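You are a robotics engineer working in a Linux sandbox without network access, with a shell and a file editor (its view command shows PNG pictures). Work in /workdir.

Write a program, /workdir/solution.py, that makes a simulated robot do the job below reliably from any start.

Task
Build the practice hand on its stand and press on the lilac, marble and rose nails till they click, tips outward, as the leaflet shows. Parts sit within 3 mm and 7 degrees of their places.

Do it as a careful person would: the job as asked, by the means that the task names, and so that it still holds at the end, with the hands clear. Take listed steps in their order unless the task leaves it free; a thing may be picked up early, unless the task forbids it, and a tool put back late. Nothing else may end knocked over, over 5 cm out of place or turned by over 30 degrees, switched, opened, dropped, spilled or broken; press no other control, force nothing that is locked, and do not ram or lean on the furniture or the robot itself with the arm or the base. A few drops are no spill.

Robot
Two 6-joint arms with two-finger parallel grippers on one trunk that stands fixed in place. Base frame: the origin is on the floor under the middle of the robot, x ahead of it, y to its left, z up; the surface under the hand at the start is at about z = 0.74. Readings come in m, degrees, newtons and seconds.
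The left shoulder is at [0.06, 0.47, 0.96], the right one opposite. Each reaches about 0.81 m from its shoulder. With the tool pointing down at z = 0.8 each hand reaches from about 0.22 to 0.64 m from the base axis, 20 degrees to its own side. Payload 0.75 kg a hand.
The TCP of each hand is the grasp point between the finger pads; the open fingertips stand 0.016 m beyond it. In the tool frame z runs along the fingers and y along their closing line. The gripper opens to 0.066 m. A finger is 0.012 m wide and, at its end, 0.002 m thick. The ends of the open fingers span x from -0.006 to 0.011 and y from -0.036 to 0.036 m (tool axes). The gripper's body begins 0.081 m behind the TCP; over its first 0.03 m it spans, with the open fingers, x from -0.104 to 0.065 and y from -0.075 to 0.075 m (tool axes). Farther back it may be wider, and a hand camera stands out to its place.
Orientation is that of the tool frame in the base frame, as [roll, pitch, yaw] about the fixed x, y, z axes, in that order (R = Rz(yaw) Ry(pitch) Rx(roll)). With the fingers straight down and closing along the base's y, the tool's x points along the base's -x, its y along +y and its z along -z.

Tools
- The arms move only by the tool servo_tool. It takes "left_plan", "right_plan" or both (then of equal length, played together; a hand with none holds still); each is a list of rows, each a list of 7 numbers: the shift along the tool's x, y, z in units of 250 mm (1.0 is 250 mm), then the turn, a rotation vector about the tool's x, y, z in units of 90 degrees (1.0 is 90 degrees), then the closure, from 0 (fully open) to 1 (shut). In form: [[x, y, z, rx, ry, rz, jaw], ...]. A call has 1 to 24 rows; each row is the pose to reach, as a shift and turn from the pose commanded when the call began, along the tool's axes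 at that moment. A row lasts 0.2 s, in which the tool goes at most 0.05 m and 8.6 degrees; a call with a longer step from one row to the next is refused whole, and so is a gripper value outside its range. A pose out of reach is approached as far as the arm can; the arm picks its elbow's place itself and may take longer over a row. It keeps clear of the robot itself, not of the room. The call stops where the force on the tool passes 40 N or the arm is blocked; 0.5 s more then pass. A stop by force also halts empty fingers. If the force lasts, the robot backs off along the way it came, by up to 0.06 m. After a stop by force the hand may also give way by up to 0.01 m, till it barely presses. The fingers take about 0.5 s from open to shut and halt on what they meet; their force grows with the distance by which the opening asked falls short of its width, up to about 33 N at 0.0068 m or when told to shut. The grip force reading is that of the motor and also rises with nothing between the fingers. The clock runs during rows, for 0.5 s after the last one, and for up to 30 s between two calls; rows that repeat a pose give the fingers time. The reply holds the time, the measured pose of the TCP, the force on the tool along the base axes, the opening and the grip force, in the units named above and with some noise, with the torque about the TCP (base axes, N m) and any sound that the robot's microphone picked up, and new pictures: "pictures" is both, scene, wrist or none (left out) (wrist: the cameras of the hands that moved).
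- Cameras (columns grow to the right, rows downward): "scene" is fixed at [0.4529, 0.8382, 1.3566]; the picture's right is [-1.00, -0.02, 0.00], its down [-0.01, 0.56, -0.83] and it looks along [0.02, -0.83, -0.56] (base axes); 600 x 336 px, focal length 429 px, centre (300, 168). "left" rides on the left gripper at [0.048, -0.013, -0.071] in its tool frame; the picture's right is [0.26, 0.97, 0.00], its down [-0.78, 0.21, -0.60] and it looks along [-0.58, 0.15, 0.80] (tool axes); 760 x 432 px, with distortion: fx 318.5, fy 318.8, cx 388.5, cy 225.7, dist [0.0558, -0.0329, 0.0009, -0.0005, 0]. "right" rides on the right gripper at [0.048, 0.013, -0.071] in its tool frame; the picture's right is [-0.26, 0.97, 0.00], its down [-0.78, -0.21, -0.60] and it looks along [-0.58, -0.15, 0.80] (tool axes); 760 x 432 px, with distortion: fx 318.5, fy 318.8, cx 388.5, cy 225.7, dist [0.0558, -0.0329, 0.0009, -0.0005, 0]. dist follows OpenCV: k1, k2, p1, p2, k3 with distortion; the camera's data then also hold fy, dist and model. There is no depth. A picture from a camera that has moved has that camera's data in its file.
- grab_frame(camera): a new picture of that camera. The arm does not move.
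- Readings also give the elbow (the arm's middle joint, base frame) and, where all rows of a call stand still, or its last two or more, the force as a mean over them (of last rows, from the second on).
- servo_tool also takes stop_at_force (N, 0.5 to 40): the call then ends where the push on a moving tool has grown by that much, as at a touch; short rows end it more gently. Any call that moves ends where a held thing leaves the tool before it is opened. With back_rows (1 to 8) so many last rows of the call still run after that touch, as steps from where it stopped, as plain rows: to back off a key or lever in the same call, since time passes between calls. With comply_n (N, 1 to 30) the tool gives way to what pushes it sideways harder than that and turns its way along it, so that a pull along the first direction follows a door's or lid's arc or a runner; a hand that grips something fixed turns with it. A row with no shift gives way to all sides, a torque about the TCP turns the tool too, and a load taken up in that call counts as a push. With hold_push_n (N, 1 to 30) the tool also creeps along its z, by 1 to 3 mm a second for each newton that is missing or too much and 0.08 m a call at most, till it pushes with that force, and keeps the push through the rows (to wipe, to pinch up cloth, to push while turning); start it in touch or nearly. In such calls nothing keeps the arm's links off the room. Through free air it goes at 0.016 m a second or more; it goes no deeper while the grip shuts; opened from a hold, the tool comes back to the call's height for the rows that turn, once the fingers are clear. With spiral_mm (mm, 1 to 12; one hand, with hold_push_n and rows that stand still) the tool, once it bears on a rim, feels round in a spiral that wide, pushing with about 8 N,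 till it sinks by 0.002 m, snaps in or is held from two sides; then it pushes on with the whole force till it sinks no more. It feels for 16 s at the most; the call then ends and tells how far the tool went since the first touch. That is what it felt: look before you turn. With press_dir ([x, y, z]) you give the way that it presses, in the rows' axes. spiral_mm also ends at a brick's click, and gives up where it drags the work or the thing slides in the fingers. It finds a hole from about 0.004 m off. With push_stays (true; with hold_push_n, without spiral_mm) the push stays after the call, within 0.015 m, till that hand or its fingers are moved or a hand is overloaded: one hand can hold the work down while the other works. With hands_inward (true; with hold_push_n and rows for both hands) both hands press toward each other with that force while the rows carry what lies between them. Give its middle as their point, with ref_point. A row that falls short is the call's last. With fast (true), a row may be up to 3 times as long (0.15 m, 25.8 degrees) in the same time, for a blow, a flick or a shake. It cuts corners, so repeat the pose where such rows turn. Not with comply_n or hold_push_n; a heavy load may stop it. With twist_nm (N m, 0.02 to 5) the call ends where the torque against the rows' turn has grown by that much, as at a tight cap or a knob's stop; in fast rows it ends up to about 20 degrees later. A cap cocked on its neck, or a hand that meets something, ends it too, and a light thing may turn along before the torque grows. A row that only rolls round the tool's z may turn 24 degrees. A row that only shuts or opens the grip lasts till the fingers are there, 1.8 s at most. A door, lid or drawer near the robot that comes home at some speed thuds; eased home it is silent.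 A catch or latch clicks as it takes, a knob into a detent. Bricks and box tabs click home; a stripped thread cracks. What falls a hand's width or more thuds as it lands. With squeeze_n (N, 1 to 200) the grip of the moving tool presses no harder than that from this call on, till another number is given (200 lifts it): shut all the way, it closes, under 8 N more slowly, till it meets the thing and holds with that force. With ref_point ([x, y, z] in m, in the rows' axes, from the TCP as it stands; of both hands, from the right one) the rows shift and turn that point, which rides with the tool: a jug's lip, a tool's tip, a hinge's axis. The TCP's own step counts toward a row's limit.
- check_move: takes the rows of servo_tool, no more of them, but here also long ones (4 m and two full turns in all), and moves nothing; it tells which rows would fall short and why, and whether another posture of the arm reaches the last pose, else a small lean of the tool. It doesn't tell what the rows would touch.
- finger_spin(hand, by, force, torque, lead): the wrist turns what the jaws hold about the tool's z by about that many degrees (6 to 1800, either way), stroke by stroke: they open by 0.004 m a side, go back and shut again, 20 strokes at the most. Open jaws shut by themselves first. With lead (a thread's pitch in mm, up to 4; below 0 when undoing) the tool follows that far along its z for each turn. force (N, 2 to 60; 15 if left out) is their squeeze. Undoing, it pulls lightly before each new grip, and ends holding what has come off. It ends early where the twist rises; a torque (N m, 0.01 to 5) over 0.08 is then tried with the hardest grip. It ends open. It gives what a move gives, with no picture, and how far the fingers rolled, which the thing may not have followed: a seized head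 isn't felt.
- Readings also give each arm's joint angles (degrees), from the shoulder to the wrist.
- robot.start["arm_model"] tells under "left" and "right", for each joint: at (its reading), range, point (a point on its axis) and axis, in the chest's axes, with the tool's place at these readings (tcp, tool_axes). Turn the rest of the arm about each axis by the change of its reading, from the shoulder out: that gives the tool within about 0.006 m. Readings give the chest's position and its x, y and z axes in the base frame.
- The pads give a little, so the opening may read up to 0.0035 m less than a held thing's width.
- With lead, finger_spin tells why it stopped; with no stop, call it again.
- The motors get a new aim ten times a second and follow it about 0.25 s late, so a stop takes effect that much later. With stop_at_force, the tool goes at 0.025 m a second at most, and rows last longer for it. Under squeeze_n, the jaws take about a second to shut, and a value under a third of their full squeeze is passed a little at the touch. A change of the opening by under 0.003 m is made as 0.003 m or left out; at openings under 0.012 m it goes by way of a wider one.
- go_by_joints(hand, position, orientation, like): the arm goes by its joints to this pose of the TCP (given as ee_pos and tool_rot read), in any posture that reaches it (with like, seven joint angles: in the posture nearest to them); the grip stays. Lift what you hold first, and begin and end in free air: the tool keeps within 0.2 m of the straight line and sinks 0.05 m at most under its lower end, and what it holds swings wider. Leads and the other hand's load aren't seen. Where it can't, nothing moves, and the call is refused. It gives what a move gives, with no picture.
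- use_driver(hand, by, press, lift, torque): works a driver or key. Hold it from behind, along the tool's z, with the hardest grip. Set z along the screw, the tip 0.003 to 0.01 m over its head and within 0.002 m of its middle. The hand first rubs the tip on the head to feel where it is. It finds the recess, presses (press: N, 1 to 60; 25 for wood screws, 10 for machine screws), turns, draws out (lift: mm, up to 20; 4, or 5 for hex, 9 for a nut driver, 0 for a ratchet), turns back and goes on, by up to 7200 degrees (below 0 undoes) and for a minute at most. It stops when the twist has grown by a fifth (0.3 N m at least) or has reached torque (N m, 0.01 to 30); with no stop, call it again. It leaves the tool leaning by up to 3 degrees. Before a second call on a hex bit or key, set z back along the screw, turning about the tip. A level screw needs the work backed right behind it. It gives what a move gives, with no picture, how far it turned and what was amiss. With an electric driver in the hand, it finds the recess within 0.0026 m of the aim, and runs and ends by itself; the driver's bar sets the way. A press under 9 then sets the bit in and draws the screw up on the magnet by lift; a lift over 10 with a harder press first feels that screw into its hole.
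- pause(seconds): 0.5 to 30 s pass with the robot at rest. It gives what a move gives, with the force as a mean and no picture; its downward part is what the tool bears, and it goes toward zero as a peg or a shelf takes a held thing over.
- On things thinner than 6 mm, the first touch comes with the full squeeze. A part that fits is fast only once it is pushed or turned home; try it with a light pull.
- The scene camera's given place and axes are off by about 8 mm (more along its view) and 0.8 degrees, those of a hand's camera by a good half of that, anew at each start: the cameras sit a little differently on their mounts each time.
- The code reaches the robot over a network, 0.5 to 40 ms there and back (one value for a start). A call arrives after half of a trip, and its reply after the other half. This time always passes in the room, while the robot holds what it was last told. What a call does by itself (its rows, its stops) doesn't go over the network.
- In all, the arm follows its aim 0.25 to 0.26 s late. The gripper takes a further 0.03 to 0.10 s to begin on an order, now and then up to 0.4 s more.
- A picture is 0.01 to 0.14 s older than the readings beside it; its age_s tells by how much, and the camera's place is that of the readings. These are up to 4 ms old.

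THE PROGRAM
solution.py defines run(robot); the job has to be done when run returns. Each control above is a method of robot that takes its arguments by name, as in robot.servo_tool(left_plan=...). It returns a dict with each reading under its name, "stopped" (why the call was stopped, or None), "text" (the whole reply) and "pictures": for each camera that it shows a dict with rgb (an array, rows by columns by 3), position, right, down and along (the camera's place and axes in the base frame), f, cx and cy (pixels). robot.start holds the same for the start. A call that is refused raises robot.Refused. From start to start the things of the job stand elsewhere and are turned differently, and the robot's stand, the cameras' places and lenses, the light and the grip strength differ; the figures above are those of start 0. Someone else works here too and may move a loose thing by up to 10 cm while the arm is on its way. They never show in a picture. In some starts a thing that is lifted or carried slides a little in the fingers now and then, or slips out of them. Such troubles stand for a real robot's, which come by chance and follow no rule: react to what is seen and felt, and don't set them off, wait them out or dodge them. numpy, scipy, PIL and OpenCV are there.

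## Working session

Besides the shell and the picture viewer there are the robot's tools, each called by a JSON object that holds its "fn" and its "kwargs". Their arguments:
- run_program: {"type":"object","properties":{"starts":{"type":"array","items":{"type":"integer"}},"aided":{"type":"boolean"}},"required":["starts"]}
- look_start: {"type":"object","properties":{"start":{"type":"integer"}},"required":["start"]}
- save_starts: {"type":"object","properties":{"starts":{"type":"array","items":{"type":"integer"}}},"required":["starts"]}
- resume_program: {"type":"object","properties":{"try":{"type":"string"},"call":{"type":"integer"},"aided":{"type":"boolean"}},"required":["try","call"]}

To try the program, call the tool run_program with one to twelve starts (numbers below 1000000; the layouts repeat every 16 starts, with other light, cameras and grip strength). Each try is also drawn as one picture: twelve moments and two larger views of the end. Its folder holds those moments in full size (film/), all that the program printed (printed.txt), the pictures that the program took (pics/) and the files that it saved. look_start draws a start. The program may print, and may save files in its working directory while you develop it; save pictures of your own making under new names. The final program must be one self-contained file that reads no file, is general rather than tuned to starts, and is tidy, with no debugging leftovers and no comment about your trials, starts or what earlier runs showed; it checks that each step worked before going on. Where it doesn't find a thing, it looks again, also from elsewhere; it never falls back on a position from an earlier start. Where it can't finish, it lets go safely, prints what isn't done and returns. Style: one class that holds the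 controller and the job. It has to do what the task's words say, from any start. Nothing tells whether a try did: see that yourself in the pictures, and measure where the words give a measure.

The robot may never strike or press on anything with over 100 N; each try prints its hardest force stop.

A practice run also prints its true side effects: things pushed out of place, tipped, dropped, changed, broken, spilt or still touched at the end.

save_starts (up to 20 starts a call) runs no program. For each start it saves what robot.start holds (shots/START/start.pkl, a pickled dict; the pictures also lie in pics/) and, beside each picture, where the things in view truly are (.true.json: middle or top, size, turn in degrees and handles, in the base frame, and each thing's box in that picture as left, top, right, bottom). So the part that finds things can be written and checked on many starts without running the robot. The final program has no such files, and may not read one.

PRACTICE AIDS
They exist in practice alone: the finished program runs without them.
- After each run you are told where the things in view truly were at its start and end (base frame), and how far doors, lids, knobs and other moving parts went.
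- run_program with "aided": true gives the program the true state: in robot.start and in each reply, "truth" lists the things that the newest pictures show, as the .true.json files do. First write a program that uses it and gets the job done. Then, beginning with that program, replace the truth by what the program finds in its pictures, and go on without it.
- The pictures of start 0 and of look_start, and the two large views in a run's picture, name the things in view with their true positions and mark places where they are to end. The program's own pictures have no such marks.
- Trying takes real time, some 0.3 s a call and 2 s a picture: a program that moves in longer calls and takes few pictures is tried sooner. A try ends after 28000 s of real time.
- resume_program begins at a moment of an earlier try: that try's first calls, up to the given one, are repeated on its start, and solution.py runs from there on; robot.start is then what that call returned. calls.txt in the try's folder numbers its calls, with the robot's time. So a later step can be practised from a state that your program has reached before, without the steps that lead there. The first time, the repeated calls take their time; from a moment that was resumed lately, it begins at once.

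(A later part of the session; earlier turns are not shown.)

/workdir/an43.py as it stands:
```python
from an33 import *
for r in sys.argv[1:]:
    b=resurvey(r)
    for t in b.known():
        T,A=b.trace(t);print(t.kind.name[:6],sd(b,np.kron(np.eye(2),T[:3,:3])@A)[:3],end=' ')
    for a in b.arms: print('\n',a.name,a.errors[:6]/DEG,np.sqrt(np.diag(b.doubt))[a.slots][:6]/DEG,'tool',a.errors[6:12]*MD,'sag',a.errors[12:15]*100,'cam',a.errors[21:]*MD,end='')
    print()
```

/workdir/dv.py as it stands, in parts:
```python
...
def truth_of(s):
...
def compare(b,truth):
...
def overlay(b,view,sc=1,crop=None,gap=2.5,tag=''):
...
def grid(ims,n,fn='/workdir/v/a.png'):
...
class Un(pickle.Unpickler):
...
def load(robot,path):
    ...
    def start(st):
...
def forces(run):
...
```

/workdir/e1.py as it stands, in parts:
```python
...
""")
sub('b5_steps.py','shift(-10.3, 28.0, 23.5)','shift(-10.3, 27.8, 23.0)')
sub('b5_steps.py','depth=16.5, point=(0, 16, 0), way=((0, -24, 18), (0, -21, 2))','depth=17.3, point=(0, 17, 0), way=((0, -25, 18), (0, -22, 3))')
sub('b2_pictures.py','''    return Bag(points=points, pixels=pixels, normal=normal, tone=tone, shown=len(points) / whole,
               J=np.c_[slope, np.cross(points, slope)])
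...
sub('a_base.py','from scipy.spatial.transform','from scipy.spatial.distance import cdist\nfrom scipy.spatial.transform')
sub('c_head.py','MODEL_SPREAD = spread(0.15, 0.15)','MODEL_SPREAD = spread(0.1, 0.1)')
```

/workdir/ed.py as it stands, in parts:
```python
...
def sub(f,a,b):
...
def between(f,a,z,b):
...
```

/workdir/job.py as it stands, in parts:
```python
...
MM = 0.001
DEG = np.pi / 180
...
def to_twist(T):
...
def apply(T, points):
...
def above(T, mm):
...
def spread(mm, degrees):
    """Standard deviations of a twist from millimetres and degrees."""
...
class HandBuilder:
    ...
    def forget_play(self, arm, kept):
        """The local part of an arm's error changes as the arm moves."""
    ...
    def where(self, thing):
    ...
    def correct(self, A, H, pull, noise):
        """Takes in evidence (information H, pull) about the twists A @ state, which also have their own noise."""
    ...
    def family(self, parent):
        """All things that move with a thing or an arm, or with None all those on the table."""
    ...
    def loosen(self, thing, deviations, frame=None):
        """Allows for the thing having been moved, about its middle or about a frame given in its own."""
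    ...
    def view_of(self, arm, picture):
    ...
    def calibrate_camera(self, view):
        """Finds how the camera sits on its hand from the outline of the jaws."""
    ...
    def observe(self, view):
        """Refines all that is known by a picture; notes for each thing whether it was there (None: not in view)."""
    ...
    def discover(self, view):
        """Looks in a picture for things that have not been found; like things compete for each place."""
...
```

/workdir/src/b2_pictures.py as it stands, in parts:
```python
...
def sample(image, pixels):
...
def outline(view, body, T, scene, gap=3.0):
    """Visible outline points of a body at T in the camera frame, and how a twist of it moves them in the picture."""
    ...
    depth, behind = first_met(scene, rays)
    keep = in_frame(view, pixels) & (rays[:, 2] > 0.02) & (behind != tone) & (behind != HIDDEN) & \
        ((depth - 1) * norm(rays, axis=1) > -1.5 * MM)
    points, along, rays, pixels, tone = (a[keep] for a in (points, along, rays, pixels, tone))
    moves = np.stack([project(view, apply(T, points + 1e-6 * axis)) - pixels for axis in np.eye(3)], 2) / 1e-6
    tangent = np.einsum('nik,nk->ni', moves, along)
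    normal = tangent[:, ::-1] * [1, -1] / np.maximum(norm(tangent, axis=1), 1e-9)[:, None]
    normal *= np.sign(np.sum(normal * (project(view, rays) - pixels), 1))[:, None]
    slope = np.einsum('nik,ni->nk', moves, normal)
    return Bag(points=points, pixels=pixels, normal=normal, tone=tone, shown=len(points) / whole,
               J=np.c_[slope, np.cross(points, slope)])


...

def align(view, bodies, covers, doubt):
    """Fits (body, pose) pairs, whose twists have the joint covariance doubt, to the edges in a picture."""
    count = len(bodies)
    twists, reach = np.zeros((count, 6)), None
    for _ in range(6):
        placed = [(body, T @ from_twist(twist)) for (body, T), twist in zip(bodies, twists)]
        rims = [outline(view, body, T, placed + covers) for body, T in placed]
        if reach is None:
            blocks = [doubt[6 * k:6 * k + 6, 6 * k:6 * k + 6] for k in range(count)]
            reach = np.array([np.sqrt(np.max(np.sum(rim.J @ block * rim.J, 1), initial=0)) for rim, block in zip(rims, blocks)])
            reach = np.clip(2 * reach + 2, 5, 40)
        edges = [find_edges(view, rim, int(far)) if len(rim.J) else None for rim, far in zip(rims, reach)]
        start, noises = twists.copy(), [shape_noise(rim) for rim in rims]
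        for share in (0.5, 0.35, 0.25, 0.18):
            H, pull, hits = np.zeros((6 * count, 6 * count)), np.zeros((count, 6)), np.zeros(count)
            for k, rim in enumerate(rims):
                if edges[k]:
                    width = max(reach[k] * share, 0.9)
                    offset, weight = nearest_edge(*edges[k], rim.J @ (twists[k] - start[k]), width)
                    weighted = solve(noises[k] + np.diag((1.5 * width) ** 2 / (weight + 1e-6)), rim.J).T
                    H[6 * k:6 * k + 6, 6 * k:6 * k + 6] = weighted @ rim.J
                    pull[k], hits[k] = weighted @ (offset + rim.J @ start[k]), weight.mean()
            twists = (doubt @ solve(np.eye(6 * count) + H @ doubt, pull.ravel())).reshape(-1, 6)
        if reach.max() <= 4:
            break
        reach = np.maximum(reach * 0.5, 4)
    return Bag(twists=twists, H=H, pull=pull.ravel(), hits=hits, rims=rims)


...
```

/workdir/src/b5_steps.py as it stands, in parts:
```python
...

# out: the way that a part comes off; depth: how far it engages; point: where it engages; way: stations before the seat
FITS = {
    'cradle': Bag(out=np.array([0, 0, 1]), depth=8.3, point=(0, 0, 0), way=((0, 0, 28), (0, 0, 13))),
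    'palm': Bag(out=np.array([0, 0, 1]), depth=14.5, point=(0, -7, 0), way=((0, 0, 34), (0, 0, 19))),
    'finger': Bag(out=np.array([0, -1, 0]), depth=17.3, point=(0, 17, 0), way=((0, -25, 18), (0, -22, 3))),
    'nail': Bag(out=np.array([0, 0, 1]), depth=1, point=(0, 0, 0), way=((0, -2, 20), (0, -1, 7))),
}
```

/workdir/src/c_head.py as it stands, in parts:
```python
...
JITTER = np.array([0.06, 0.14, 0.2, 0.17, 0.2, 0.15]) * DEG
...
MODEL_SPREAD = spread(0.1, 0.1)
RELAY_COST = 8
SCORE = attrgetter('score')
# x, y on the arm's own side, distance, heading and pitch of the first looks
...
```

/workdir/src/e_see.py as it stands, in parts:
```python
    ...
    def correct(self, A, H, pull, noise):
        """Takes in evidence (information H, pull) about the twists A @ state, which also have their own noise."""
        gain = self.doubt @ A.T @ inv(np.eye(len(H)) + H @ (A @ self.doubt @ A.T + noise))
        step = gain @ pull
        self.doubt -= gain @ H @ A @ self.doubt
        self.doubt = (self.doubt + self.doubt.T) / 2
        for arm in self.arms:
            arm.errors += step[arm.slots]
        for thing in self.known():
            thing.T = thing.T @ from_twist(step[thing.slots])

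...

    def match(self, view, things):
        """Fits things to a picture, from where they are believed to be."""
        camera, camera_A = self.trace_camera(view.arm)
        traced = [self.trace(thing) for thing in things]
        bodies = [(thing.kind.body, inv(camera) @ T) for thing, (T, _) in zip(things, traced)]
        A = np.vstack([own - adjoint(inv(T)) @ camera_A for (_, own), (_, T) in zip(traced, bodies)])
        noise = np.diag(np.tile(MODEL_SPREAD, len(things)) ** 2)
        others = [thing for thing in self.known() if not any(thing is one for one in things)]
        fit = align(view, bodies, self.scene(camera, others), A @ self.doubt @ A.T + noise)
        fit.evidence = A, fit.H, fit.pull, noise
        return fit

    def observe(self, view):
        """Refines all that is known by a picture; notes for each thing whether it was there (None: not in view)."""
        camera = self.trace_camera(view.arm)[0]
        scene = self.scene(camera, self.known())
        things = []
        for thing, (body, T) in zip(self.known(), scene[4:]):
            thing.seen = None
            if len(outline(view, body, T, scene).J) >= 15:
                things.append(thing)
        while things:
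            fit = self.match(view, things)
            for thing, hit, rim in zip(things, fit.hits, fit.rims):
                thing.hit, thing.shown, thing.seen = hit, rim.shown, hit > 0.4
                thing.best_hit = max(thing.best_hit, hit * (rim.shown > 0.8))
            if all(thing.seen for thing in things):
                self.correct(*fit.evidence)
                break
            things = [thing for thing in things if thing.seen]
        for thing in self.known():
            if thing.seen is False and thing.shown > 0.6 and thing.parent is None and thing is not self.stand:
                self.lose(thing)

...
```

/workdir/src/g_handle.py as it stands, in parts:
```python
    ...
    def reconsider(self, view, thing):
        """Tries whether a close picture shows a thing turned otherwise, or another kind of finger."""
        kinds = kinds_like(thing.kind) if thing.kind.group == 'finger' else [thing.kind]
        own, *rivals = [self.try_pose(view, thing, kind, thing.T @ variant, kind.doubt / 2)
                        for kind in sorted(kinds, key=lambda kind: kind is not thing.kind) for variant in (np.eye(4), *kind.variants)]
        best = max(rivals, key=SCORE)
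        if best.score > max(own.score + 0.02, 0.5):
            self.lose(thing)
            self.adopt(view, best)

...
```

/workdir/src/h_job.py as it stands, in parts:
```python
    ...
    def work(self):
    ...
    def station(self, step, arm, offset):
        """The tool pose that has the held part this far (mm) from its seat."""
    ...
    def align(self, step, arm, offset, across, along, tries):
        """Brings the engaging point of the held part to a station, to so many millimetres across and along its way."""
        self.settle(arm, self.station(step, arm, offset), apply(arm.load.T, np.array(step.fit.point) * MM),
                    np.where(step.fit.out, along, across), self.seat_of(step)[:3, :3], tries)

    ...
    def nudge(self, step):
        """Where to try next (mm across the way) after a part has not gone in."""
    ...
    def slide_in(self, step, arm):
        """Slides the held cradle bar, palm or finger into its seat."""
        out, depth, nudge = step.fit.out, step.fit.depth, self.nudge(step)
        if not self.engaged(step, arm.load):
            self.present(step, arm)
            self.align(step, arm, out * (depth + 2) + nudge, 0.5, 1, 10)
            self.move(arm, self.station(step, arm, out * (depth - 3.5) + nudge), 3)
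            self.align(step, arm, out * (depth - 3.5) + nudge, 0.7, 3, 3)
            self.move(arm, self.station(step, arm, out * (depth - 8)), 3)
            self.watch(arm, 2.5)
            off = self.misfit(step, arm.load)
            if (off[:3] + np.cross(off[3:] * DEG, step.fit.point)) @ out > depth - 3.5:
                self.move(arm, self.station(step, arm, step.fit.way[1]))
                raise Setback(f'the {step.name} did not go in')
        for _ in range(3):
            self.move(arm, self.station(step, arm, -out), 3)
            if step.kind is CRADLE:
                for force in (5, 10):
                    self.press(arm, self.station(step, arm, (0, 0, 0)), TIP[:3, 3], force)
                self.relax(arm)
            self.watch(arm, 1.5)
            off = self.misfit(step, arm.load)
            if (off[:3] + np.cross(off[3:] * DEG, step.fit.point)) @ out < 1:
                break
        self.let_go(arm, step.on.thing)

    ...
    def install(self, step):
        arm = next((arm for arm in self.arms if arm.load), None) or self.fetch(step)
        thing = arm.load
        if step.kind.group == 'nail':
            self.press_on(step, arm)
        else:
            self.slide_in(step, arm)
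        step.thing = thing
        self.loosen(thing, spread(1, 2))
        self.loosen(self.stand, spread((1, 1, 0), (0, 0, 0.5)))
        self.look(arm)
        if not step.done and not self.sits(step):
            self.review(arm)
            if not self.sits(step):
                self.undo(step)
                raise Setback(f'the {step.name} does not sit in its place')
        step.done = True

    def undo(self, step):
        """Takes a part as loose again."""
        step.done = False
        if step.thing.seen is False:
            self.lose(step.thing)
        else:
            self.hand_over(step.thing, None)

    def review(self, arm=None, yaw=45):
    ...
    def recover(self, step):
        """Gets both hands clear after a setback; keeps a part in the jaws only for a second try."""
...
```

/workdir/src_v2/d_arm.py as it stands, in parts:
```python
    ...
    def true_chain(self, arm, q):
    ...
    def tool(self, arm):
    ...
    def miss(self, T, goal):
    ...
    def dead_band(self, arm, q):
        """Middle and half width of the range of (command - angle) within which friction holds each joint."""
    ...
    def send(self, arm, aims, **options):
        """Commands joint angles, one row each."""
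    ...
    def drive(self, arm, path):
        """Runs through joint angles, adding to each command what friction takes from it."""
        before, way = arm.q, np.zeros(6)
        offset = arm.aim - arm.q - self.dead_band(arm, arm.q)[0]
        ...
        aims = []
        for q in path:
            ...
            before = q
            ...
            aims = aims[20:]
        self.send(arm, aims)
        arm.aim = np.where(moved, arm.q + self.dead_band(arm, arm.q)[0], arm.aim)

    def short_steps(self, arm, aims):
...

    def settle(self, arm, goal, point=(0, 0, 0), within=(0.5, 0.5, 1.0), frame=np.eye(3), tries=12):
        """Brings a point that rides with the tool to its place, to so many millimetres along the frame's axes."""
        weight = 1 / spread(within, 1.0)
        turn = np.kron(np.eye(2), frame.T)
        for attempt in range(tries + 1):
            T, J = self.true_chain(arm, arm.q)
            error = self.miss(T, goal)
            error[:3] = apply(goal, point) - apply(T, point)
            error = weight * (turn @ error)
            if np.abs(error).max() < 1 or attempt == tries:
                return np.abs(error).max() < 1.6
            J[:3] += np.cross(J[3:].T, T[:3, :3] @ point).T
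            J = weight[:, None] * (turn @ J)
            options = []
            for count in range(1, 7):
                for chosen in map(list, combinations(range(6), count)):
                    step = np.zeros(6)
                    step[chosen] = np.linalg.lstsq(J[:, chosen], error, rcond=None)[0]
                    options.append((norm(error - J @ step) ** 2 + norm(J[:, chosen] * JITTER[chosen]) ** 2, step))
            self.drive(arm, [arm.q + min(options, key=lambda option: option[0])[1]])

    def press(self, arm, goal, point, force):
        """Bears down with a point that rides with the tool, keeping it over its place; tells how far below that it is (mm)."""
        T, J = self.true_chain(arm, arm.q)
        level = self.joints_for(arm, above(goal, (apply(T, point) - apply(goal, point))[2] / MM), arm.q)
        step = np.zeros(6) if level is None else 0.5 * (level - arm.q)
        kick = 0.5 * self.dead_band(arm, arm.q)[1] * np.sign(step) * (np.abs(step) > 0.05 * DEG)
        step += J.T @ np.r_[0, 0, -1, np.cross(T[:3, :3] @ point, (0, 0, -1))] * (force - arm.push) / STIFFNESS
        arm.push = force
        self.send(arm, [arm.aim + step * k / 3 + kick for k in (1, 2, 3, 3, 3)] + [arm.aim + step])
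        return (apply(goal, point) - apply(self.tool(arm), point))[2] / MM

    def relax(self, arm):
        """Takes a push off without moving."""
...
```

```bash
cd /workdir && python3 an33.py 033 && python3 - <<'E'
import json,glob
for f in sorted(glob.glob('/workdir/shots/6/pics/*.true.json')):
    for t in json.load(open(f))['things']: print(f[-20:],t['name'],t['centre'],t['yaw'],t['tilt'])
E
cat solution.py | head -40
```

```text
0004 4.5s stan:0.82/1.2 crad:0.62/0.6 long:0.86/1.1 medi:0.84/1.1 shor:0.84/1.1 thum:0.84/1.1
0007 3.0s stan:0.12/0.5 long:0.72/0.3 medi:0.56/1.0 shor:0.45/1.1 marb:0.89/1.0 marb:0.88/1.0 lila:0.88/1.0 lila:0.88/1.0 rose:0.88/1.0
0010 1.9s stan:0.24/0.2 long:0.63/1.0 medi:0.63/1.0 medi:0.86/1.0 shor:0.55/1.1 thum:0.50/1.1
0012 0.4s stan:0.58/0.3 long:0.66/1.1 medi:0.57/1.1 medi:0.84/1.1 shor:0.58/1.1 thum:0.50/1.1 marb:0.88/0.8 marb:0.84/0.7 lila:0.87/1.0 lila:0.82/0.8 rose:0.82/0.7
0015 0.7s stan:0.87/0.3 long:0.87/0.9 medi:0.86/1.0 medi:0.51/1.1 shor:0.85/1.1 thum:0.85/1.1 marb:0.54/0.5 marb:0.39/1.0 lila:0.58/0.6 lila:0.36/1.0 rose:0.44/0.4
0018 1.1s stan:0.85/1.4 palm:0.84/0.6 long:0.81/0.6 medi:0.69/0.3 thum:0.75/0.6
0021 0.2s stan:0.74/0.9 crad:0.73/0.6 palm:0.76/0.4
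0024 0.2s stan:0.60/0.3 palm:0.86/1.0
0026 0.2s stan:0.85/0.6 palm:0.77/1.0
0029 0.3s stan:0.87/0.4 crad:0.72/0.7 palm:0.66/1.0
033 6 edge 0.278 [array([ 455., -222.]), array([454., 217.])] [array([204., 210.]), array([157.4, 218.1])]
stand 9,-0,-0|1|t0/0  cradle 6,-3,0|3|t7/6  palm 5,-0,-2|1|t0/0  long f 12,-2,0|1|t0/0  medium 14,-2,0|1|t0/0  medium 8,-3,0|0|t0/0  short  14,-2,0|1|t0/0  thumb 13,-2,0|1|t0/0  marble 7,-3,1|-1|t0/0  marble 5,-2,1|-1|t0/0  lilac  7,-3,1|-1|t0/0  lilac  5,-3,1|-0|t0/0  rose n 7,-3,1|-0|t0/0
s/000_left.true.json hand stand [0.487, 0.004, 0.759] -88.0 0
s/000_left.true.json purple cradle bar [0.325, 0.189, 0.755] 63.0 6
s/000_left.true.json practice palm [0.485, 0.228, 0.758] 16.0 0
s/000_left.true.json long practice finger [0.482, -0.14, 0.754] -90.0 0
s/000_left.true.json practice thumb [0.496, -0.18, 0.755] -90.0 0
s/000_left.true.json medium practice finger [0.487, -0.22, 0.754] -90.0 0
s/000_left.true.json short practice finger [0.495, -0.26, 0.754] -90.0 0
s/000_left.true.json medium practice finger [0.457, -0.32, 0.754] -88.0 0
s/000_left.true.json marble nail [0.372, -0.14, 0.76] -90.0 0
s/000_left.true.json lilac nail [0.372, -0.18, 0.76] -90.0 0
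s/000_left.true.json rose nail [0.372, -0.22, 0.76] -90.0 0
s/000_left.true.json marble nail [0.372, -0.26, 0.76] -90.0 0
s/000_left.true.json lilac nail [0.372, -0.3, 0.76] -90.0 0
s/000_left.true.json finger board [0.445, -0.22, 0.749] -90.0 0
s/000_left.true.json palm board [0.449, 0.218, 0.743] -90.0 0
/000_right.true.json hand stand [0.487, 0.004, 0.759] -88.0 0
/000_right.true.json purple cradle bar [0.325, 0.189, 0.755] 63.0 6
/000_right.true.json practice palm [0.485, 0.228, 0.758] 16.0 0
/000_right.true.json long practice finger [0.482, -0.14, 0.754] -90.0 0
/000_right.true.json practice thumb [0.496, -0.18, 0.755] -90.0 0
/000_right.true.json medium practice finger [0.487, -0.22, 0.754] -90.0 0
/000_right.true.json short practice finger [0.495, -0.26, 0.754] -90.0 0
/000_right.true.json medium practice finger [0.457, -0.32, 0.754] -88.0 0
/000_right.true.json marble nail [0.372, -0.14, 0.76] -90.0 0
/000_right.true.json lilac nail [0.372, -0.18, 0.76] -90.0 0
/000_right.true.json rose nail [0.372, -0.22, 0.76] -90.0 0
/000_right.true.json marble nail [0.372, -0.26, 0.76] -90.0 0
/000_right.true.json lilac nail [0.372, -0.3, 0.76] -90.0 0
/000_right.true.json finger board [0.445, -0.22, 0.749] -90.0 0
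/000_right.true.json palm board [0.449, 0.218, 0.743] -90.0 0
/000_scene.true.json hand stand [0.487, 0.004, 0.759] -88.0 0
/000_scene.true.json purple cradle bar [0.325, 0.189, 0.755] 63.0 6
/000_scene.true.json practice palm [0.485, 0.228, 0.758] 16.0 0
/000_scene.true.json long practice finger [0.482, -0.14, 0.754] -90.0 0
/000_scene.true.json practice thumb [0.496, -0.18, 0.755] -90.0 0
/000_scene.true.json medium practice finger [0.487, -0.22, 0.754] -90.0 0
/000_scene.true.json short practice finger [0.495, -0.26, 0.754] -90.0 0
/000_scene.true.json medium practice finger [0.457, -0.32, 0.754] -88.0 0
/000_scene.true.json marble nail [0.372, -0.14, 0.76] -90.0 0
/000_scene.true.json lilac nail [0.372, -0.18, 0.76] -90.0 0
/000_scene.true.json rose nail [0.372, -0.22, 0.76] -90.0 0
/000_scene.true.json marble nail [0.372, -0.26, 0.76] -90.0 0
/000_scene.true.json lilac nail [0.372, -0.3, 0.76] -90.0 0
/000_scene.true.json finger board [0.445, -0.22, 0.749] -90.0 0
/000_scene.true.json palm board [0.449, 0.218, 0.743] -90.0 0
import sys; sys.path.insert(0,'/workdir')
from dv import *
def views(b,thing,target,dist,combos):
    for yaw,tilt in combos:
        best=None
        for arm in b.arms:
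            turn=spin('z',heading(b.where(thing))+yaw)@spin('y',-tilt)@DOWN
            for d in (dist,dist+.02,dist+.045):
                sight=np.array([-.5,.12*arm.side,.86]) if tilt>0 else np.array([-.42,.1*arm.side,.9])
                T=pose(target-turn[:3,:3]@(sight/norm(sight)*d+arm.mount[:3,3]),turn[:3,:3])
                if b.room(apply(T,jaw_points(66)),b.obstacles())<9 or apply(T,jaw_points(66))[:,2].min()<TABLE+.022: continue
                c=b.strain(arm,T,66,b.obstacles())+(d-dist)*100+3*(arm.side*target[1]<0)
                if c<12 and (best is None or c<best[0]): best=c,arm,T
        if best:
            _,arm,T=best;b.park(b.other(arm));b.rise(arm,30);b.travel(arm,T);b.say('view',thing.kind.name,yaw,tilt);b.look(arm)
def run(robot):
    b=watch(HandBuilder(Tap(robot)));b.survey()
    try:
        for kind in (LONG,MEDIUM,SHORT,THUMB):
            t=get(b,kind);views(b,t,b.middle(t),.125,[(0,-25),(90,-25),(0,35),(45,20),(90,25),(135,20),(180,35),(225,20),(270,25),(315,20)])
        t=get(b,ROSY);views(b,t,b.middle(t),.115,[(0,-25),(0,35),(90,25),(180,35),(270,25),(45,15),(135,15)])
        t=get(b,PALM)
        views(b,t,apply(b.where(t),(0,-.06,.012)),.125,[(y,30) for y in (60,90,120)]+[(90,5)])
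        views(b,t,apply(b.where(t),(.047,-.018,.012)),.125,[(y,30) for y in (120,145,170)])
        views(b,t,b.middle(t),.17,[(y,t_) for y,t_ in ((0,-25),(90,-25),(0,25),(180,25),(270,25),(225,10),(315,10))])
    except Setback as e: print(e)
    for a in b.arms: b.park(a)
```

View /workdir/v/a.png

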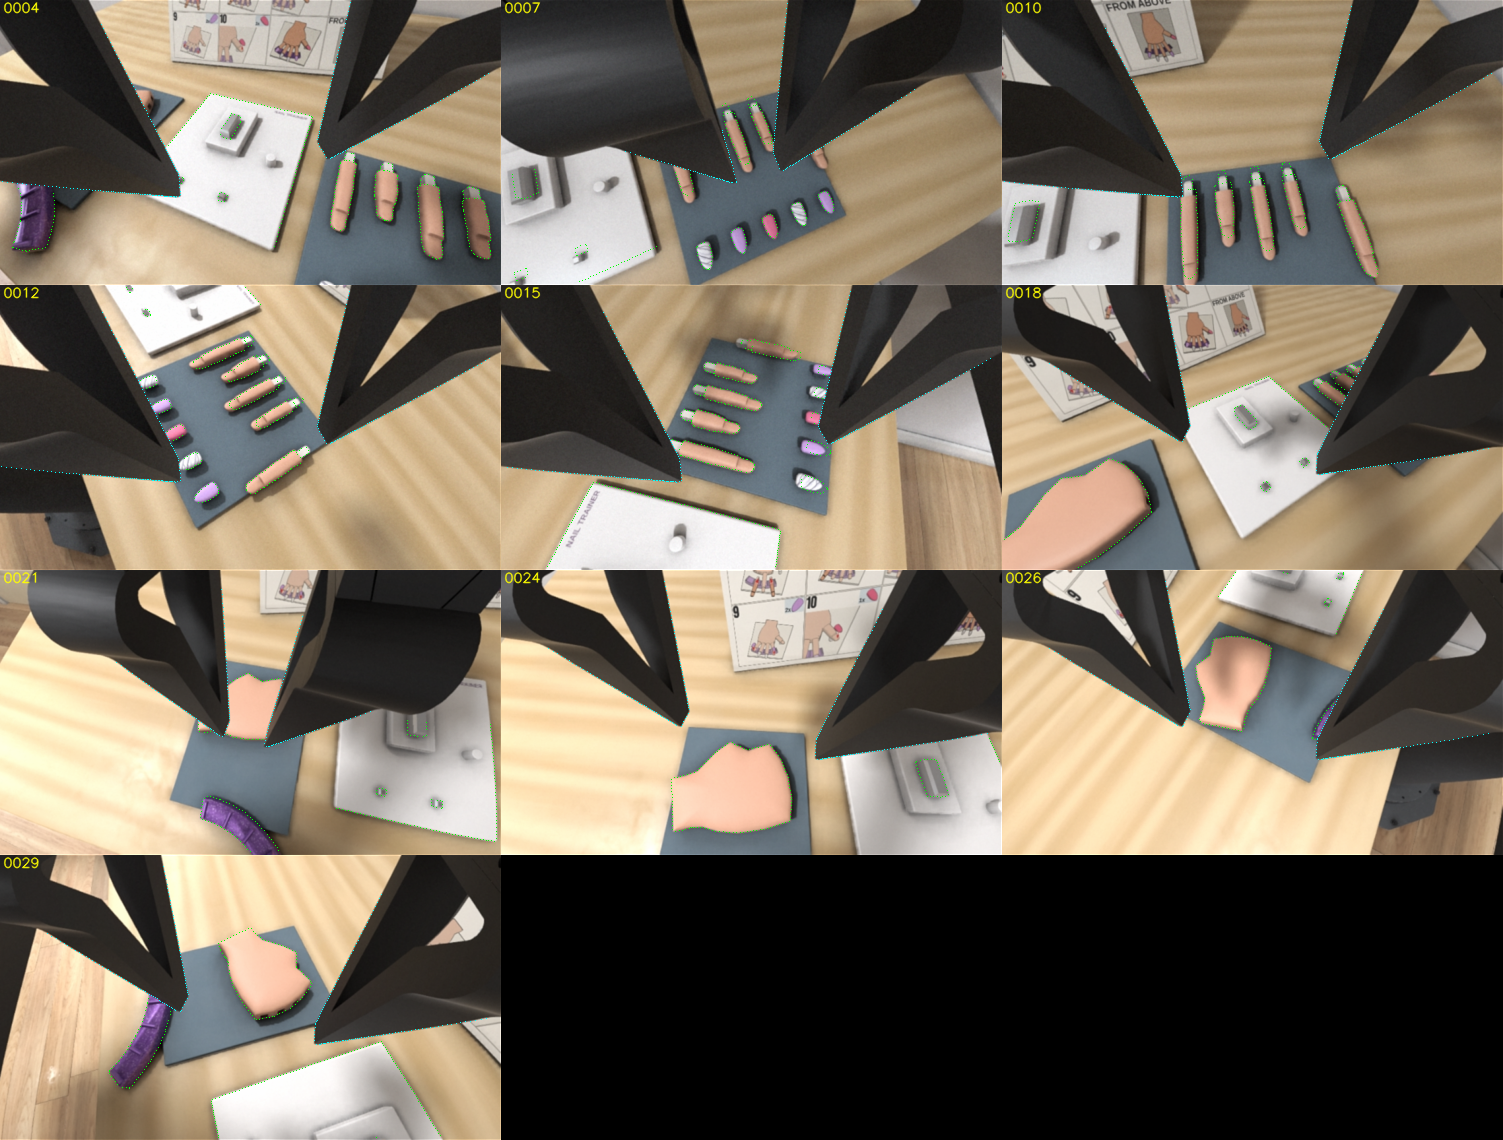

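```bash
cd /workdir && cat > an44.py <<'E'
from dv import *
def upto(run,stop):
    d=glob.glob('/workdir/runs/'+run+'*')[0];s=int(d.split('start')[1])
    st=pickle.load(open(f'/workdir/shots/{s}/start.pkl','rb'))
    b=HandBuilder(Bag(start=st))
    for arm in b.arms: b.calibrate_camera(b.view_of(arm,st['pictures'][arm.name]))
    for f in sorted(glob.glob(d+'/s0*.pkl'))[:10]:
        s_,h,p,tr=pickle.load(open(f,'rb'));old=Un(io.BytesIO(s_)).load();p['rgb']=cv2.imdecode(p['rgb'],1)
        for arm in b.arms:
            q=old[arm.name].q;b.forget_play(arm,np.exp(-norm(q-arm.q)/(40*DEG)));arm.q=q;arm.width=old[arm.name].width
        v=b.view_of(getattr(b,h),p);b.calibrate_camera(v)
        if int(f[-8:-4])==stop: return b,v
        b.observe(v);b.discover(v)
if __name__=='__main__':
    b,v=upto('033',7);print(compare(b,truth_of(6)));ims=[overlay(b,v,1)]
    m=b.match
    def m2(view,things):
        f=m(view,things);print([t.kind.name[:4] for t in things],f.hits*100,[len(r.J) for r in f.rims]);return f
    b.match=m2;b.observe(v);ims.append(overlay(b,v,1));grid(ims,2)
E
python3 an44.py
```

```text
stand -6,3,-0|7|t0/0  cradle -26,-13,-3|8|t5/6  palm LOST  long f 13,3,-2|7|t0/0  medium 22,3,-1|7|t0/0  medium finger LOST  short  26,3,-1|7|t0/0  thumb 18,4,-2|7|t1/0  marble nail LOST  marble nail LOST  lilac nail LOST  lilac nail LOST  rose nail LOST
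['stan', 'long', 'medi', 'shor'] [11.7 68.5 60.3 48.8] [126, 27, 72, 62]
['long', 'medi', 'shor'] [71.8 56.1 45.4] [28, 73, 63]
```

View /workdir/v/a.png

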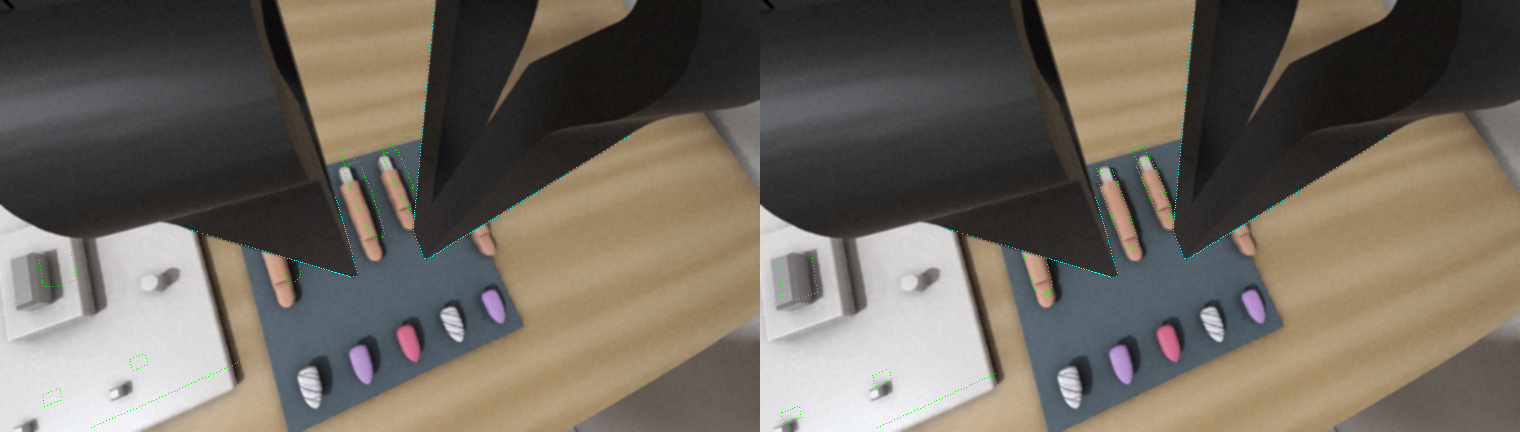

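```bash
cd /workdir && python3 - <<'E'
import sys;sys.path.insert(0,'/workdir')
from ed import *
sub('b2_pictures.py',"""    slope = np.einsum('nik,ni->nk', moves, normal)
    return Bag(points=points, pixels=pixels, normal=normal, tone=tone, shown=len(points) / whole,
               J=np.c_[slope, np.cross(points, slope)])
""","""    moves = np.concatenate([moves, np.cross(points[:, None], moves)], 2)
    return Bag(points=points, pixels=pixels, normal=normal, tone=tone, shown=len(points) / whole,
               moves=moves, J=np.einsum('nik,ni->nk', moves, normal))
""")
sub('b2_pictures.py','''def align(view, bodies, covers, doubt):
    """Fits (body, pose) pairs, whose twists have the joint covariance doubt, to the edges in a picture."""
    count = len(bodies)
    twists, reach = np.zeros((count, 6)), None
''','''def search(view, bodies, covers, doubt):
    """Samples twists of the bodies widely for those at which their outlines best enclose their tones."""
    rims = [outline(view, body, T, bodies + covers, 6) for body, T in bodies]
    variances, axes = np.linalg.eigh(doubt)
    root = axes * np.sqrt(np.maximum(variances, 0))
    moves = np.vstack([rim.moves @ root[6 * k:6 * k + 6] for k, rim in enumerate(rims)])
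    main = np.linalg.svd(moves.reshape(-1, len(doubt)), full_matrices=False)[2][:6].T
    pixels, normal, tones = (np.concatenate([getattr(rim, name) for rim in rims]) for name in ('pixels', 'normal', 'tone'))
    maps = {tone: cv2.GaussianBlur(view.maps[tone], (0, 0), 2) for tone in set(tones) & set(view.maps)}
    dice = np.random.default_rng(0)
    draws = dice.normal(0, 1.5, (4000, 6))
    for _ in range(5):
        at = pixels + np.einsum('nik,dk->dni', moves @ main, draws, optimize=True)
        contrast = sum((sample(member, (at - 4 * normal)[:, tones == tone]) - sample(member, (at + 4 * normal)[:, tones == tone])).sum(1)
                       for tone, member in maps.items())
        best = draws[np.argsort(0.003 * np.sum(draws ** 2, 1) - contrast / len(tones))[:30]]
        draws = np.vstack([best, dice.choice(best, 800) + dice.multivariate_normal(np.zeros(6), 0.25 * np.cov(best.T), 800)])
    return (root @ main @ best[0]).reshape(-1, 6)


def align(view, bodies, covers, doubt, widely=False):
    """Fits (body, pose) pairs, whose twists have the joint covariance doubt, to the edges in a picture."""
    count = len(bodies)
    twists, reach = (search(view, bodies, covers, doubt), np.full(count, 10)) if widely else (np.zeros((count, 6)), None)
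''')
sub('e_see.py',"def match(self, view, things):","def match(self, view, things, widely=False):")
sub('e_see.py',"""A @ self.doubt @ A.T + noise)
        fit.evidence =""","""A @ self.doubt @ A.T + noise, widely)
        fit.evidence =""")
sub('e_see.py',"""            fit = self.match(view, things)
            for thing, hit""","""            fit = self.match(view, things)
            if fit.score < 0.7:
                wide = self.match(view, things, True)
                fit = wide if wide.score > fit.score + 0.05 else fit
            for thing, hit""")
sub('b2_pictures.py',"""    return Bag(twists=twists, H=H, pull=pull.ravel(), hits=hits, rims=rims)""",
"""    score = np.average(hits, weights=[len(rim.J) ** 0.5 + 1e-6 for rim in rims])
    return Bag(twists=twists, H=H, pull=pull.ravel(), hits=hits, rims=rims, score=score)""")
E
./build.sh; python3 an44.py; python3 an33.py 033; python3 an43.py 033 032
```

```text
stand -6,3,-0|7|t0/0  cradle -26,-13,-3|8|t5/6  palm LOST  long f 13,3,-2|7|t0/0  medium 22,3,-1|7|t0/0  medium finger LOST  short  26,3,-1|7|t0/0  thumb 18,4,-2|7|t1/0  marble nail LOST  marble nail LOST  lilac nail LOST  lilac nail LOST  rose nail LOST
['stan', 'long', 'medi', 'shor'] [11.7 68.5 60.3 48.8] [126, 27, 72, 62]
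0004 4.0s stan:0.82/1.2 crad:0.62/0.6 long:0.86/1.1 medi:0.84/1.1 shor:0.84/1.1 thum:0.84/1.1
0007 2.4s stan:0.65/0.4 long:0.88/0.4 medi:0.86/1.1 shor:0.87/0.9 marb:0.89/1.0 marb:0.88/1.0 lila:0.88/1.0 lila:0.88/1.0 rose:0.88/1.0
0010 1.4s stan:0.51/0.2 long:0.86/0.9 medi:0.88/1.1 medi:0.86/1.0 shor:0.87/1.1 thum:0.87/1.1
0012 0.3s stan:0.80/0.3 long:0.81/1.1 medi:0.79/1.1 medi:0.74/1.0 shor:0.78/1.1 thum:0.75/1.1 marb:0.79/1.0 marb:0.79/0.8 lila:0.77/1.0 lila:0.78/0.8 rose:0.79/0.8
0015 0.4s stan:0.87/0.3 long:0.88/0.9 medi:0.86/1.1 medi:0.85/1.1 shor:0.84/1.1 thum:0.87/1.1 marb:0.88/0.6 marb:0.88/1.0 lila:0.88/0.7 lila:0.87/1.0
0018 0.8s stan:0.85/1.4 palm:0.84/0.6 long:0.81/0.6 medi:0.74/0.3 thum:0.73/0.6
0021 0.2s stan:0.74/0.9 crad:0.71/0.6 palm:0.77/0.4
0024 0.2s stan:0.59/0.3 palm:0.86/1.0
0026 0.1s stan:0.85/0.5 crad:0.45/0.2 palm:0.76/1.0
0029 0.3s stan:0.86/0.4 crad:0.73/0.7 palm:0.67/1.0
033 6 edge 0.275 [array([ 452., -216.]), array([449., 225.])] [array([198., 210.]), array([159.9, 219.8])]
stand 4,6,-0|1|t0/0  cradle 1,3,1|3|t6/6  palm -0,6,-1|1|t0/0  long f 6,5,1|1|t0/0  medium 8,4,0|1|t0/0  medium 9,4,0|0|t0/0  short  8,4,0|1|t0/0  thumb 7,5,0|1|t0/0  marble 8,3,1|0|t0/0  marble 5,3,1|0|t0/0  lilac  8,3,0|0|t0/0  lilac  6,3,1|0|t0/0  rose n 7,3,1|0|t0/0
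033 6 edge 0.275 [array([ 452., -216.]), array([449., 225.])] [array([198., 210.]), array([159.9, 219.8])]
stand 4,6,-0|1|t0/0  cradle 1,3,1|3|t6/6  palm -0,6,-1|1|t0/0  long f 6,5,1|1|t0/0  medium 8,4,0|1|t0/0  medium 9,4,0|0|t0/0  short  8,4,0|1|t0/0  thumb 7,5,0|1|t0/0  marble 8,3,1|0|t0/0  marble 5,3,1|0|t0/0  lilac  8,3,0|0|t0/0  lilac  6,3,1|0|t0/0  rose n 7,3,1|0|t0/0
stand [1.  1.2 0.2] cradle [1.2 1.1 0.8] palm [1.2 1.3 0.6] long f [1.1 1.3 0.2] medium [1.1 1.3 0.2] medium [1.2 1.3 0.2] short  [1.1 1.3 0.2] thumb [1.1 1.3 0.2] marble [1.2 1.2 0.2] marble [1.1 1.1 0.2] lilac  [1.2 1.2 0.2] lilac  [1.1 1.1 0.2] rose n [1.2 1.1 0.2] 
 left [-0.6  0.   0.2 -0.5  0.6  0.3] [0.2 0.6 0.6 0.2 0.3 0.5] tool [ 0.4 -0.4  0.6 -0.  -0.  -0. ] sag [0.8 0.6 0.3] cam [ 0.6 -1.4 -6.4 -0.4  0.5  0.2]
 right [-0.2  1.6 -1.8  1.4 -0.6  3.3] [0.1 0.6 0.6 0.2 0.3 0.5] tool [ 0.8 -1.1 -0.8 -0.2 -0.1  0.1] sag [ 2.4 -1.2 -1.2] cam [ 4.5 -0.1  3.4  0.1 -0.3  0.2]
032 15 edge 0.263 [array([ 443., -169.]), array([445., 305.])] [array([198., 207.]), array([159., 219.])]
stand -2,1,-0|-0|t0/0  cradle -4,2,1|-0|t4/0  palm -2,1,-2|0|t1/0  long f -1,0,0|0|t0/0  medium -1,-0,0|0|t0/0  medium -1,0,0|-0|t0/0  short  -1,-0,0|0|t0/0  thumb -2,0,0|-0|t0/0  marble -3,0,1|-1|t0/0  marble -2,0,1|-0|t0/0  lilac  -3,-0,1|-1|t0/0  lilac  -3,0,1|-1|t0/0  rose n -3,0,1|-1|t0/0
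stand [0.8 0.7 0.2] cradle [0.9 0.8 1. ] palm [0.8 0.8 0.7] long f [0.9 0.8 0.2] medium [1.1 0.9 0.2] medium [1.  0.8 0.2] short  [1.1 1.  0.2] thumb [1.  0.8 0.2] marble [1.1 0.8 0.2] marble [0.9 0.8 0.2] lilac  [1.1 0.8 0.2] lilac  [0.9 0.7 0.2] rose n [1.  0.7 0.2] 
 left [ 0.4 -2.3  1.3 -0.6 -1.4 -2.8] [0.1 0.5 0.5 0.2 0.3 0.5] tool [-0.8 -0.6  1.7  0.1  0.1  0.1] sag [-4.  -0.8  1.2] cam [ 1.1 -2.3 -7.8  0.3 -0.1  0.1]
 right [-0.3 -0.4 -0.2  0.6  1.2  0.9] [0.1 0.6 0.5 0.2 0.3 0.5] tool [ 0.4 -0.   1.1 -0.1  0.   0. ] sag [-0.9  0.9  0.4] cam [ 2.1  4.1  3.5 -0.5 -0.3  0.2]Traceback (most recent call last):
  File "/workdir/an44.py", line 19, in <module>
    b.match=m2;b.observe(v);ims.append(overlay(b,v,1));grid(ims,2)
               ~~~~~~~~~^^^
  File "/workdir/job.py", line 987, in observe
    wide = self.match(view, things, True)
TypeError: m2() takes 2 positional arguments but 3 were given
```

```bash
cd /workdir && python3 - <<'E'
from dv import *
for r in('033','032'):
    F=[c for c in forces(r) if 'drive' in c.who and c.n<340]
    f=np.array([c.f for c in F]);print(r,len(f),f.mean(0),f.std(0),np.sort(f[:,2])[-8:],np.sort(f[:,2])[:4])
E
python3 - <<'E'
import sys;sys.path.insert(0,'/workdir')
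from ed import *
sub('d_arm.py',"""        \"\"\"Runs through joint angles, adding to each command what friction takes from it.\"\"\"
""","""        \"\"\"Runs through joint angles, adding to each command what friction takes from it; notes if it then bears on something.\"\"\"
        self.relax(arm)
""")
sub('d_arm.py',"""        self.send(arm, aims)
        arm.aim = np.where(moved, arm.q + self.dead_band(arm, arm.q)[0], arm.aim)
""","""        push = self.send(arm, aims)[arm.name + '_ft_force'][2]
        if push > TOUCH:
            arm.push = push
        else:
            arm.aim = np.where(moved, arm.q + self.dead_band(arm, arm.q)[0], arm.aim)
""")
sub('c_head.py',"RELAY_COST = 8\n","TOUCH = 7\nRELAY_COST = 8\n")
between('d_arm.py',"    def settle(","    def press(",'''    def settle(self, arm, goal, point=(0, 0, 0), within=(0.5, 0.5, 1.0), frame=np.eye(3), tries=12):
        """Brings a point that rides with the tool to its place, to so many millimetres along the frame's axes.

        It goes no lower than where it touches something, and tells how far that is above the place (mm).
        """
        weight = 1 / spread(within, 1.5)
        turn = np.kron(np.eye(2), frame.T)
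        raised = 0
        for _ in range(tries):
            if arm.push:
                self.relax(arm)
                raised = max(raised, (apply(self.tool(arm), point) - apply(goal, point))[2] / MM + 0.3)
            T, J = self.true_chain(arm, arm.q)
            error = self.miss(T, goal)
            error[:3] = apply(above(goal, raised), point) - apply(T, point)
            error = weight * (turn @ error)
            if np.abs(error).max() < 1:
                break
            J[:3] += np.cross(J[3:].T, T[:3, :3] @ point).T
            J = weight[:, None] * (turn @ J)
            options = []
            for count in range(1, 7):
                for chosen in map(list, combinations(range(6), count)):
                    step = np.zeros(6)
                    step[chosen] = np.linalg.lstsq(J[:, chosen], error, rcond=None)[0]
                    options.append((norm(error - J @ step) ** 2 + norm(J[:, chosen] * JITTER[chosen]) ** 2, step))
            left, step = min(options, key=lambda option: option[0])
            if left > 0.9 * error @ error and np.abs(error).max() < 1.6:
                break
            self.drive(arm, [arm.q + step])
        return raised

''')
sub('h_job.py',"""        self.settle(arm, self.station(step, arm, offset), apply(arm.load.T, np.array(step.fit.point) * MM),
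                    np.where""","""        return self.settle(arm, self.station(step, arm, offset), apply(arm.load.T, np.array(step.fit.point) * MM),
                           np.where""")
sub('h_job.py',"""            self.align(step, arm, out * (depth + 2) + nudge, 0.5, 1, 10)
""","""            nudge[2] += self.align(step, arm, out * (depth + 2) + nudge, 0.5, 1, 10) * (1 - out[2])
""")
sub('b5_steps.py',"""# out: the way that a part comes off; depth: how far it engages; point: where it engages; way: stations before the seat
FITS = {
    'cradle': Bag(out=np.array([0, 0, 1]), depth=8.3, point=(0, 0, 0), way=((0, 0, 28), (0, 0, 13))),
    'palm': Bag(out=np.array([0, 0, 1]), depth=14.5, point=(0, -7, 0), way=((0, 0, 34), (0, 0, 19))),
    'finger': Bag(out=np.array([0, -1, 0]), depth=17.3, point=(0, 17, 0), way=((0, -25, 18), (0, -22, 3))),
    'nail': Bag(out=np.array([0, 0, 1]), depth=1, point=(0, 0, 0), way=((0, -2, 20), (0, -1, 7))),
}""","""# out: the way that a part comes off; depth: how far it engages; point: where it engages; way: stations before the seat;
# play: how loosely it sits
FITS = {
    'cradle': Bag(out=np.array([0, 0, 1]), depth=8.3, point=(0, 0, 0), way=((0, 0, 28), (0, 0, 13)), play=spread(0.4, 0.5)),
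    'palm': Bag(out=np.array([0, 0, 1]), depth=14.5, point=(0, -7, 0), way=((0, 0, 34), (0, 0, 19)), play=spread(0.4, (0.5, 0.5, 1))),
    'finger': Bag(out=np.array([0, -1, 0]), depth=17.3, point=(0, 17, 0), way=((0, -25, 18), (0, -22, 3)),
                  play=spread((0.4, 2, 0.4), (0.5, 1.5, 1.5))),
    'nail': Bag(out=np.array([0, 0, 1]), depth=1, point=(0, 0, 0), way=((0, -2, 20), (0, -1, 7)), play=spread(1, 2)),
}""")
sub('h_job.py',"""        step.done = True

    def undo""","""        step.done = True
        self.trust_seat(step)

    def trust_seat(self, step):
        \"\"\"Takes in that a part in its seat has little play.\"\"\"
        A, noise = np.zeros((6, len(self.doubt))), np.diag(step.fit.play ** 2)
        A[:, step.thing.slots] = np.eye(6)
        self.correct(A, inv(noise), solve(noise, to_twist(inv(step.thing.T) @ step.seat)), 0)

    def undo""")
sub('g_handle.py',"if best.score > max(own.score + 0.02, 0.5):","if best.score > max(own.score + 0.04, 0.5):")
E
./build.sh; cat > solution.py <<'E'
import sys; sys.path.insert(0,'/workdir')
from dv import *
def run(robot):
    b=load(robot,'032/little_finger')
    for t in b.family(b.stand): b.loosen(t,spread(1,2))
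    for st in b.work():
        if st.done: b.trust_seat(st)
    for st in b.work():
        if not st.done:
            for k in range(3):
                try:
                    if k: b.recover(st)
                    if not st.done: b.install(st)
                    break
                except Setback as e: print(st.name,e);st.failures+=1
            else: return
E
```

```text
033 110 [ 1.1  0.3 -0.9] [3.9 2.6 1.2] [0.6 0.8 1.1 1.2 1.6 3.  3.1 3.4] [-4.4 -3.4 -3.2 -3.2]
032 221 [-0.1 -0.  -0.7] [3.2 4.1 1. ] [1.4 1.5 1.5 1.7 1.8 1.8 1.9 2.1] [-3.8 -3.7 -3.4 -3.2]
```

{"fn": "resume_program", "kwargs": {"try": "032_start15", "call": 293}}

```text
start 15: the program ran to its end; ended at 997 s after 180 calls; force stops 0; side effects: none; picture: runs/034_start15/film.png
truly, at the start (base frame, m): hand stand middle [0.479, 0.081, 0.759], turned -93.0 degrees; purple cradle bar middle [0.37, 0.303, 0.756], turned -90.0 degrees; practice palm middle [0.482, 0.302, 0.758], turned -90.0 degrees; long practice finger middle [0.482, -0.09, 0.754], turned -90.0 degrees; practice thumb middle [0.496, -0.13, 0.755], turned -90.0 degrees; medium practice finger middle [0.487, -0.17, 0.754], turned -90.0 degrees; short practice finger middle [0.588, -0.223, 0.748], turned -57.0 degrees; medium practice finger middle [0.487, -0.25, 0.754], turned -90.0 degrees; marble nail middle [0.372, -0.09, 0.76], turned -90.0 degrees; lilac nail middle [0.372, -0.13, 0.76], turned -90.0 degrees; rose nail middle [0.372, -0.17, 0.76], turned -90.0 degrees; marble nail middle [0.372, -0.21, 0.76], turned -90.0 degrees; lilac nail middle [0.372, -0.25, 0.76], turned -90.0 degrees; finger board middle [0.445, -0.17, 0.749], turned -90.0 degrees; palm board middle [0.448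, 0.303, 0.743], turned -90.0 degrees; leaflet middle [0.752, 0.121, 0.873], turned -82.0 degrees
truly, at the end (base frame, m): hand stand middle [0.48, 0.081, 0.759], turned -93.0 degrees; purple cradle bar middle [0.414, 0.095, 0.76], turned -93.0 degrees; practice palm middle [0.507, 0.085, 0.776], turned -93.0 degrees; long practice finger middle [0.41, 0.082, 0.775], turned -87.0 degrees; practice thumb middle [0.474, 0.03, 0.775], turned -41.0 degrees; medium practice finger middle [0.416, 0.11, 0.775], turned -101.0 degrees; short practice finger middle [0.432, 0.133, 0.775], turned -114.0 degrees; medium practice finger middle [0.42, 0.054, 0.775], turned -73.0 degrees; marble nail middle [0.375, -0.081, 0.753], turned -97.0 degrees; lilac nail middle [0.372, -0.13, 0.76], turned -90.0 degrees; rose nail middle [0.372, -0.17, 0.76], turned -90.0 degrees; marble nail middle [0.363, 0.079, 0.78], turned -87.0 degrees; lilac nail middle [0.372, -0.25, 0.76], turned -90.0 degrees; finger board middle [0.445, -0.17, 0.749], turned -90.0 degrees; palm board middle [0.448, 0.303, 0.743], turned -90.0 degrees
ring nail the jaws did not close on the marble nail as they should
ring nail the marble nail is not where it was
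ring nail the marble nail is not where it was
```

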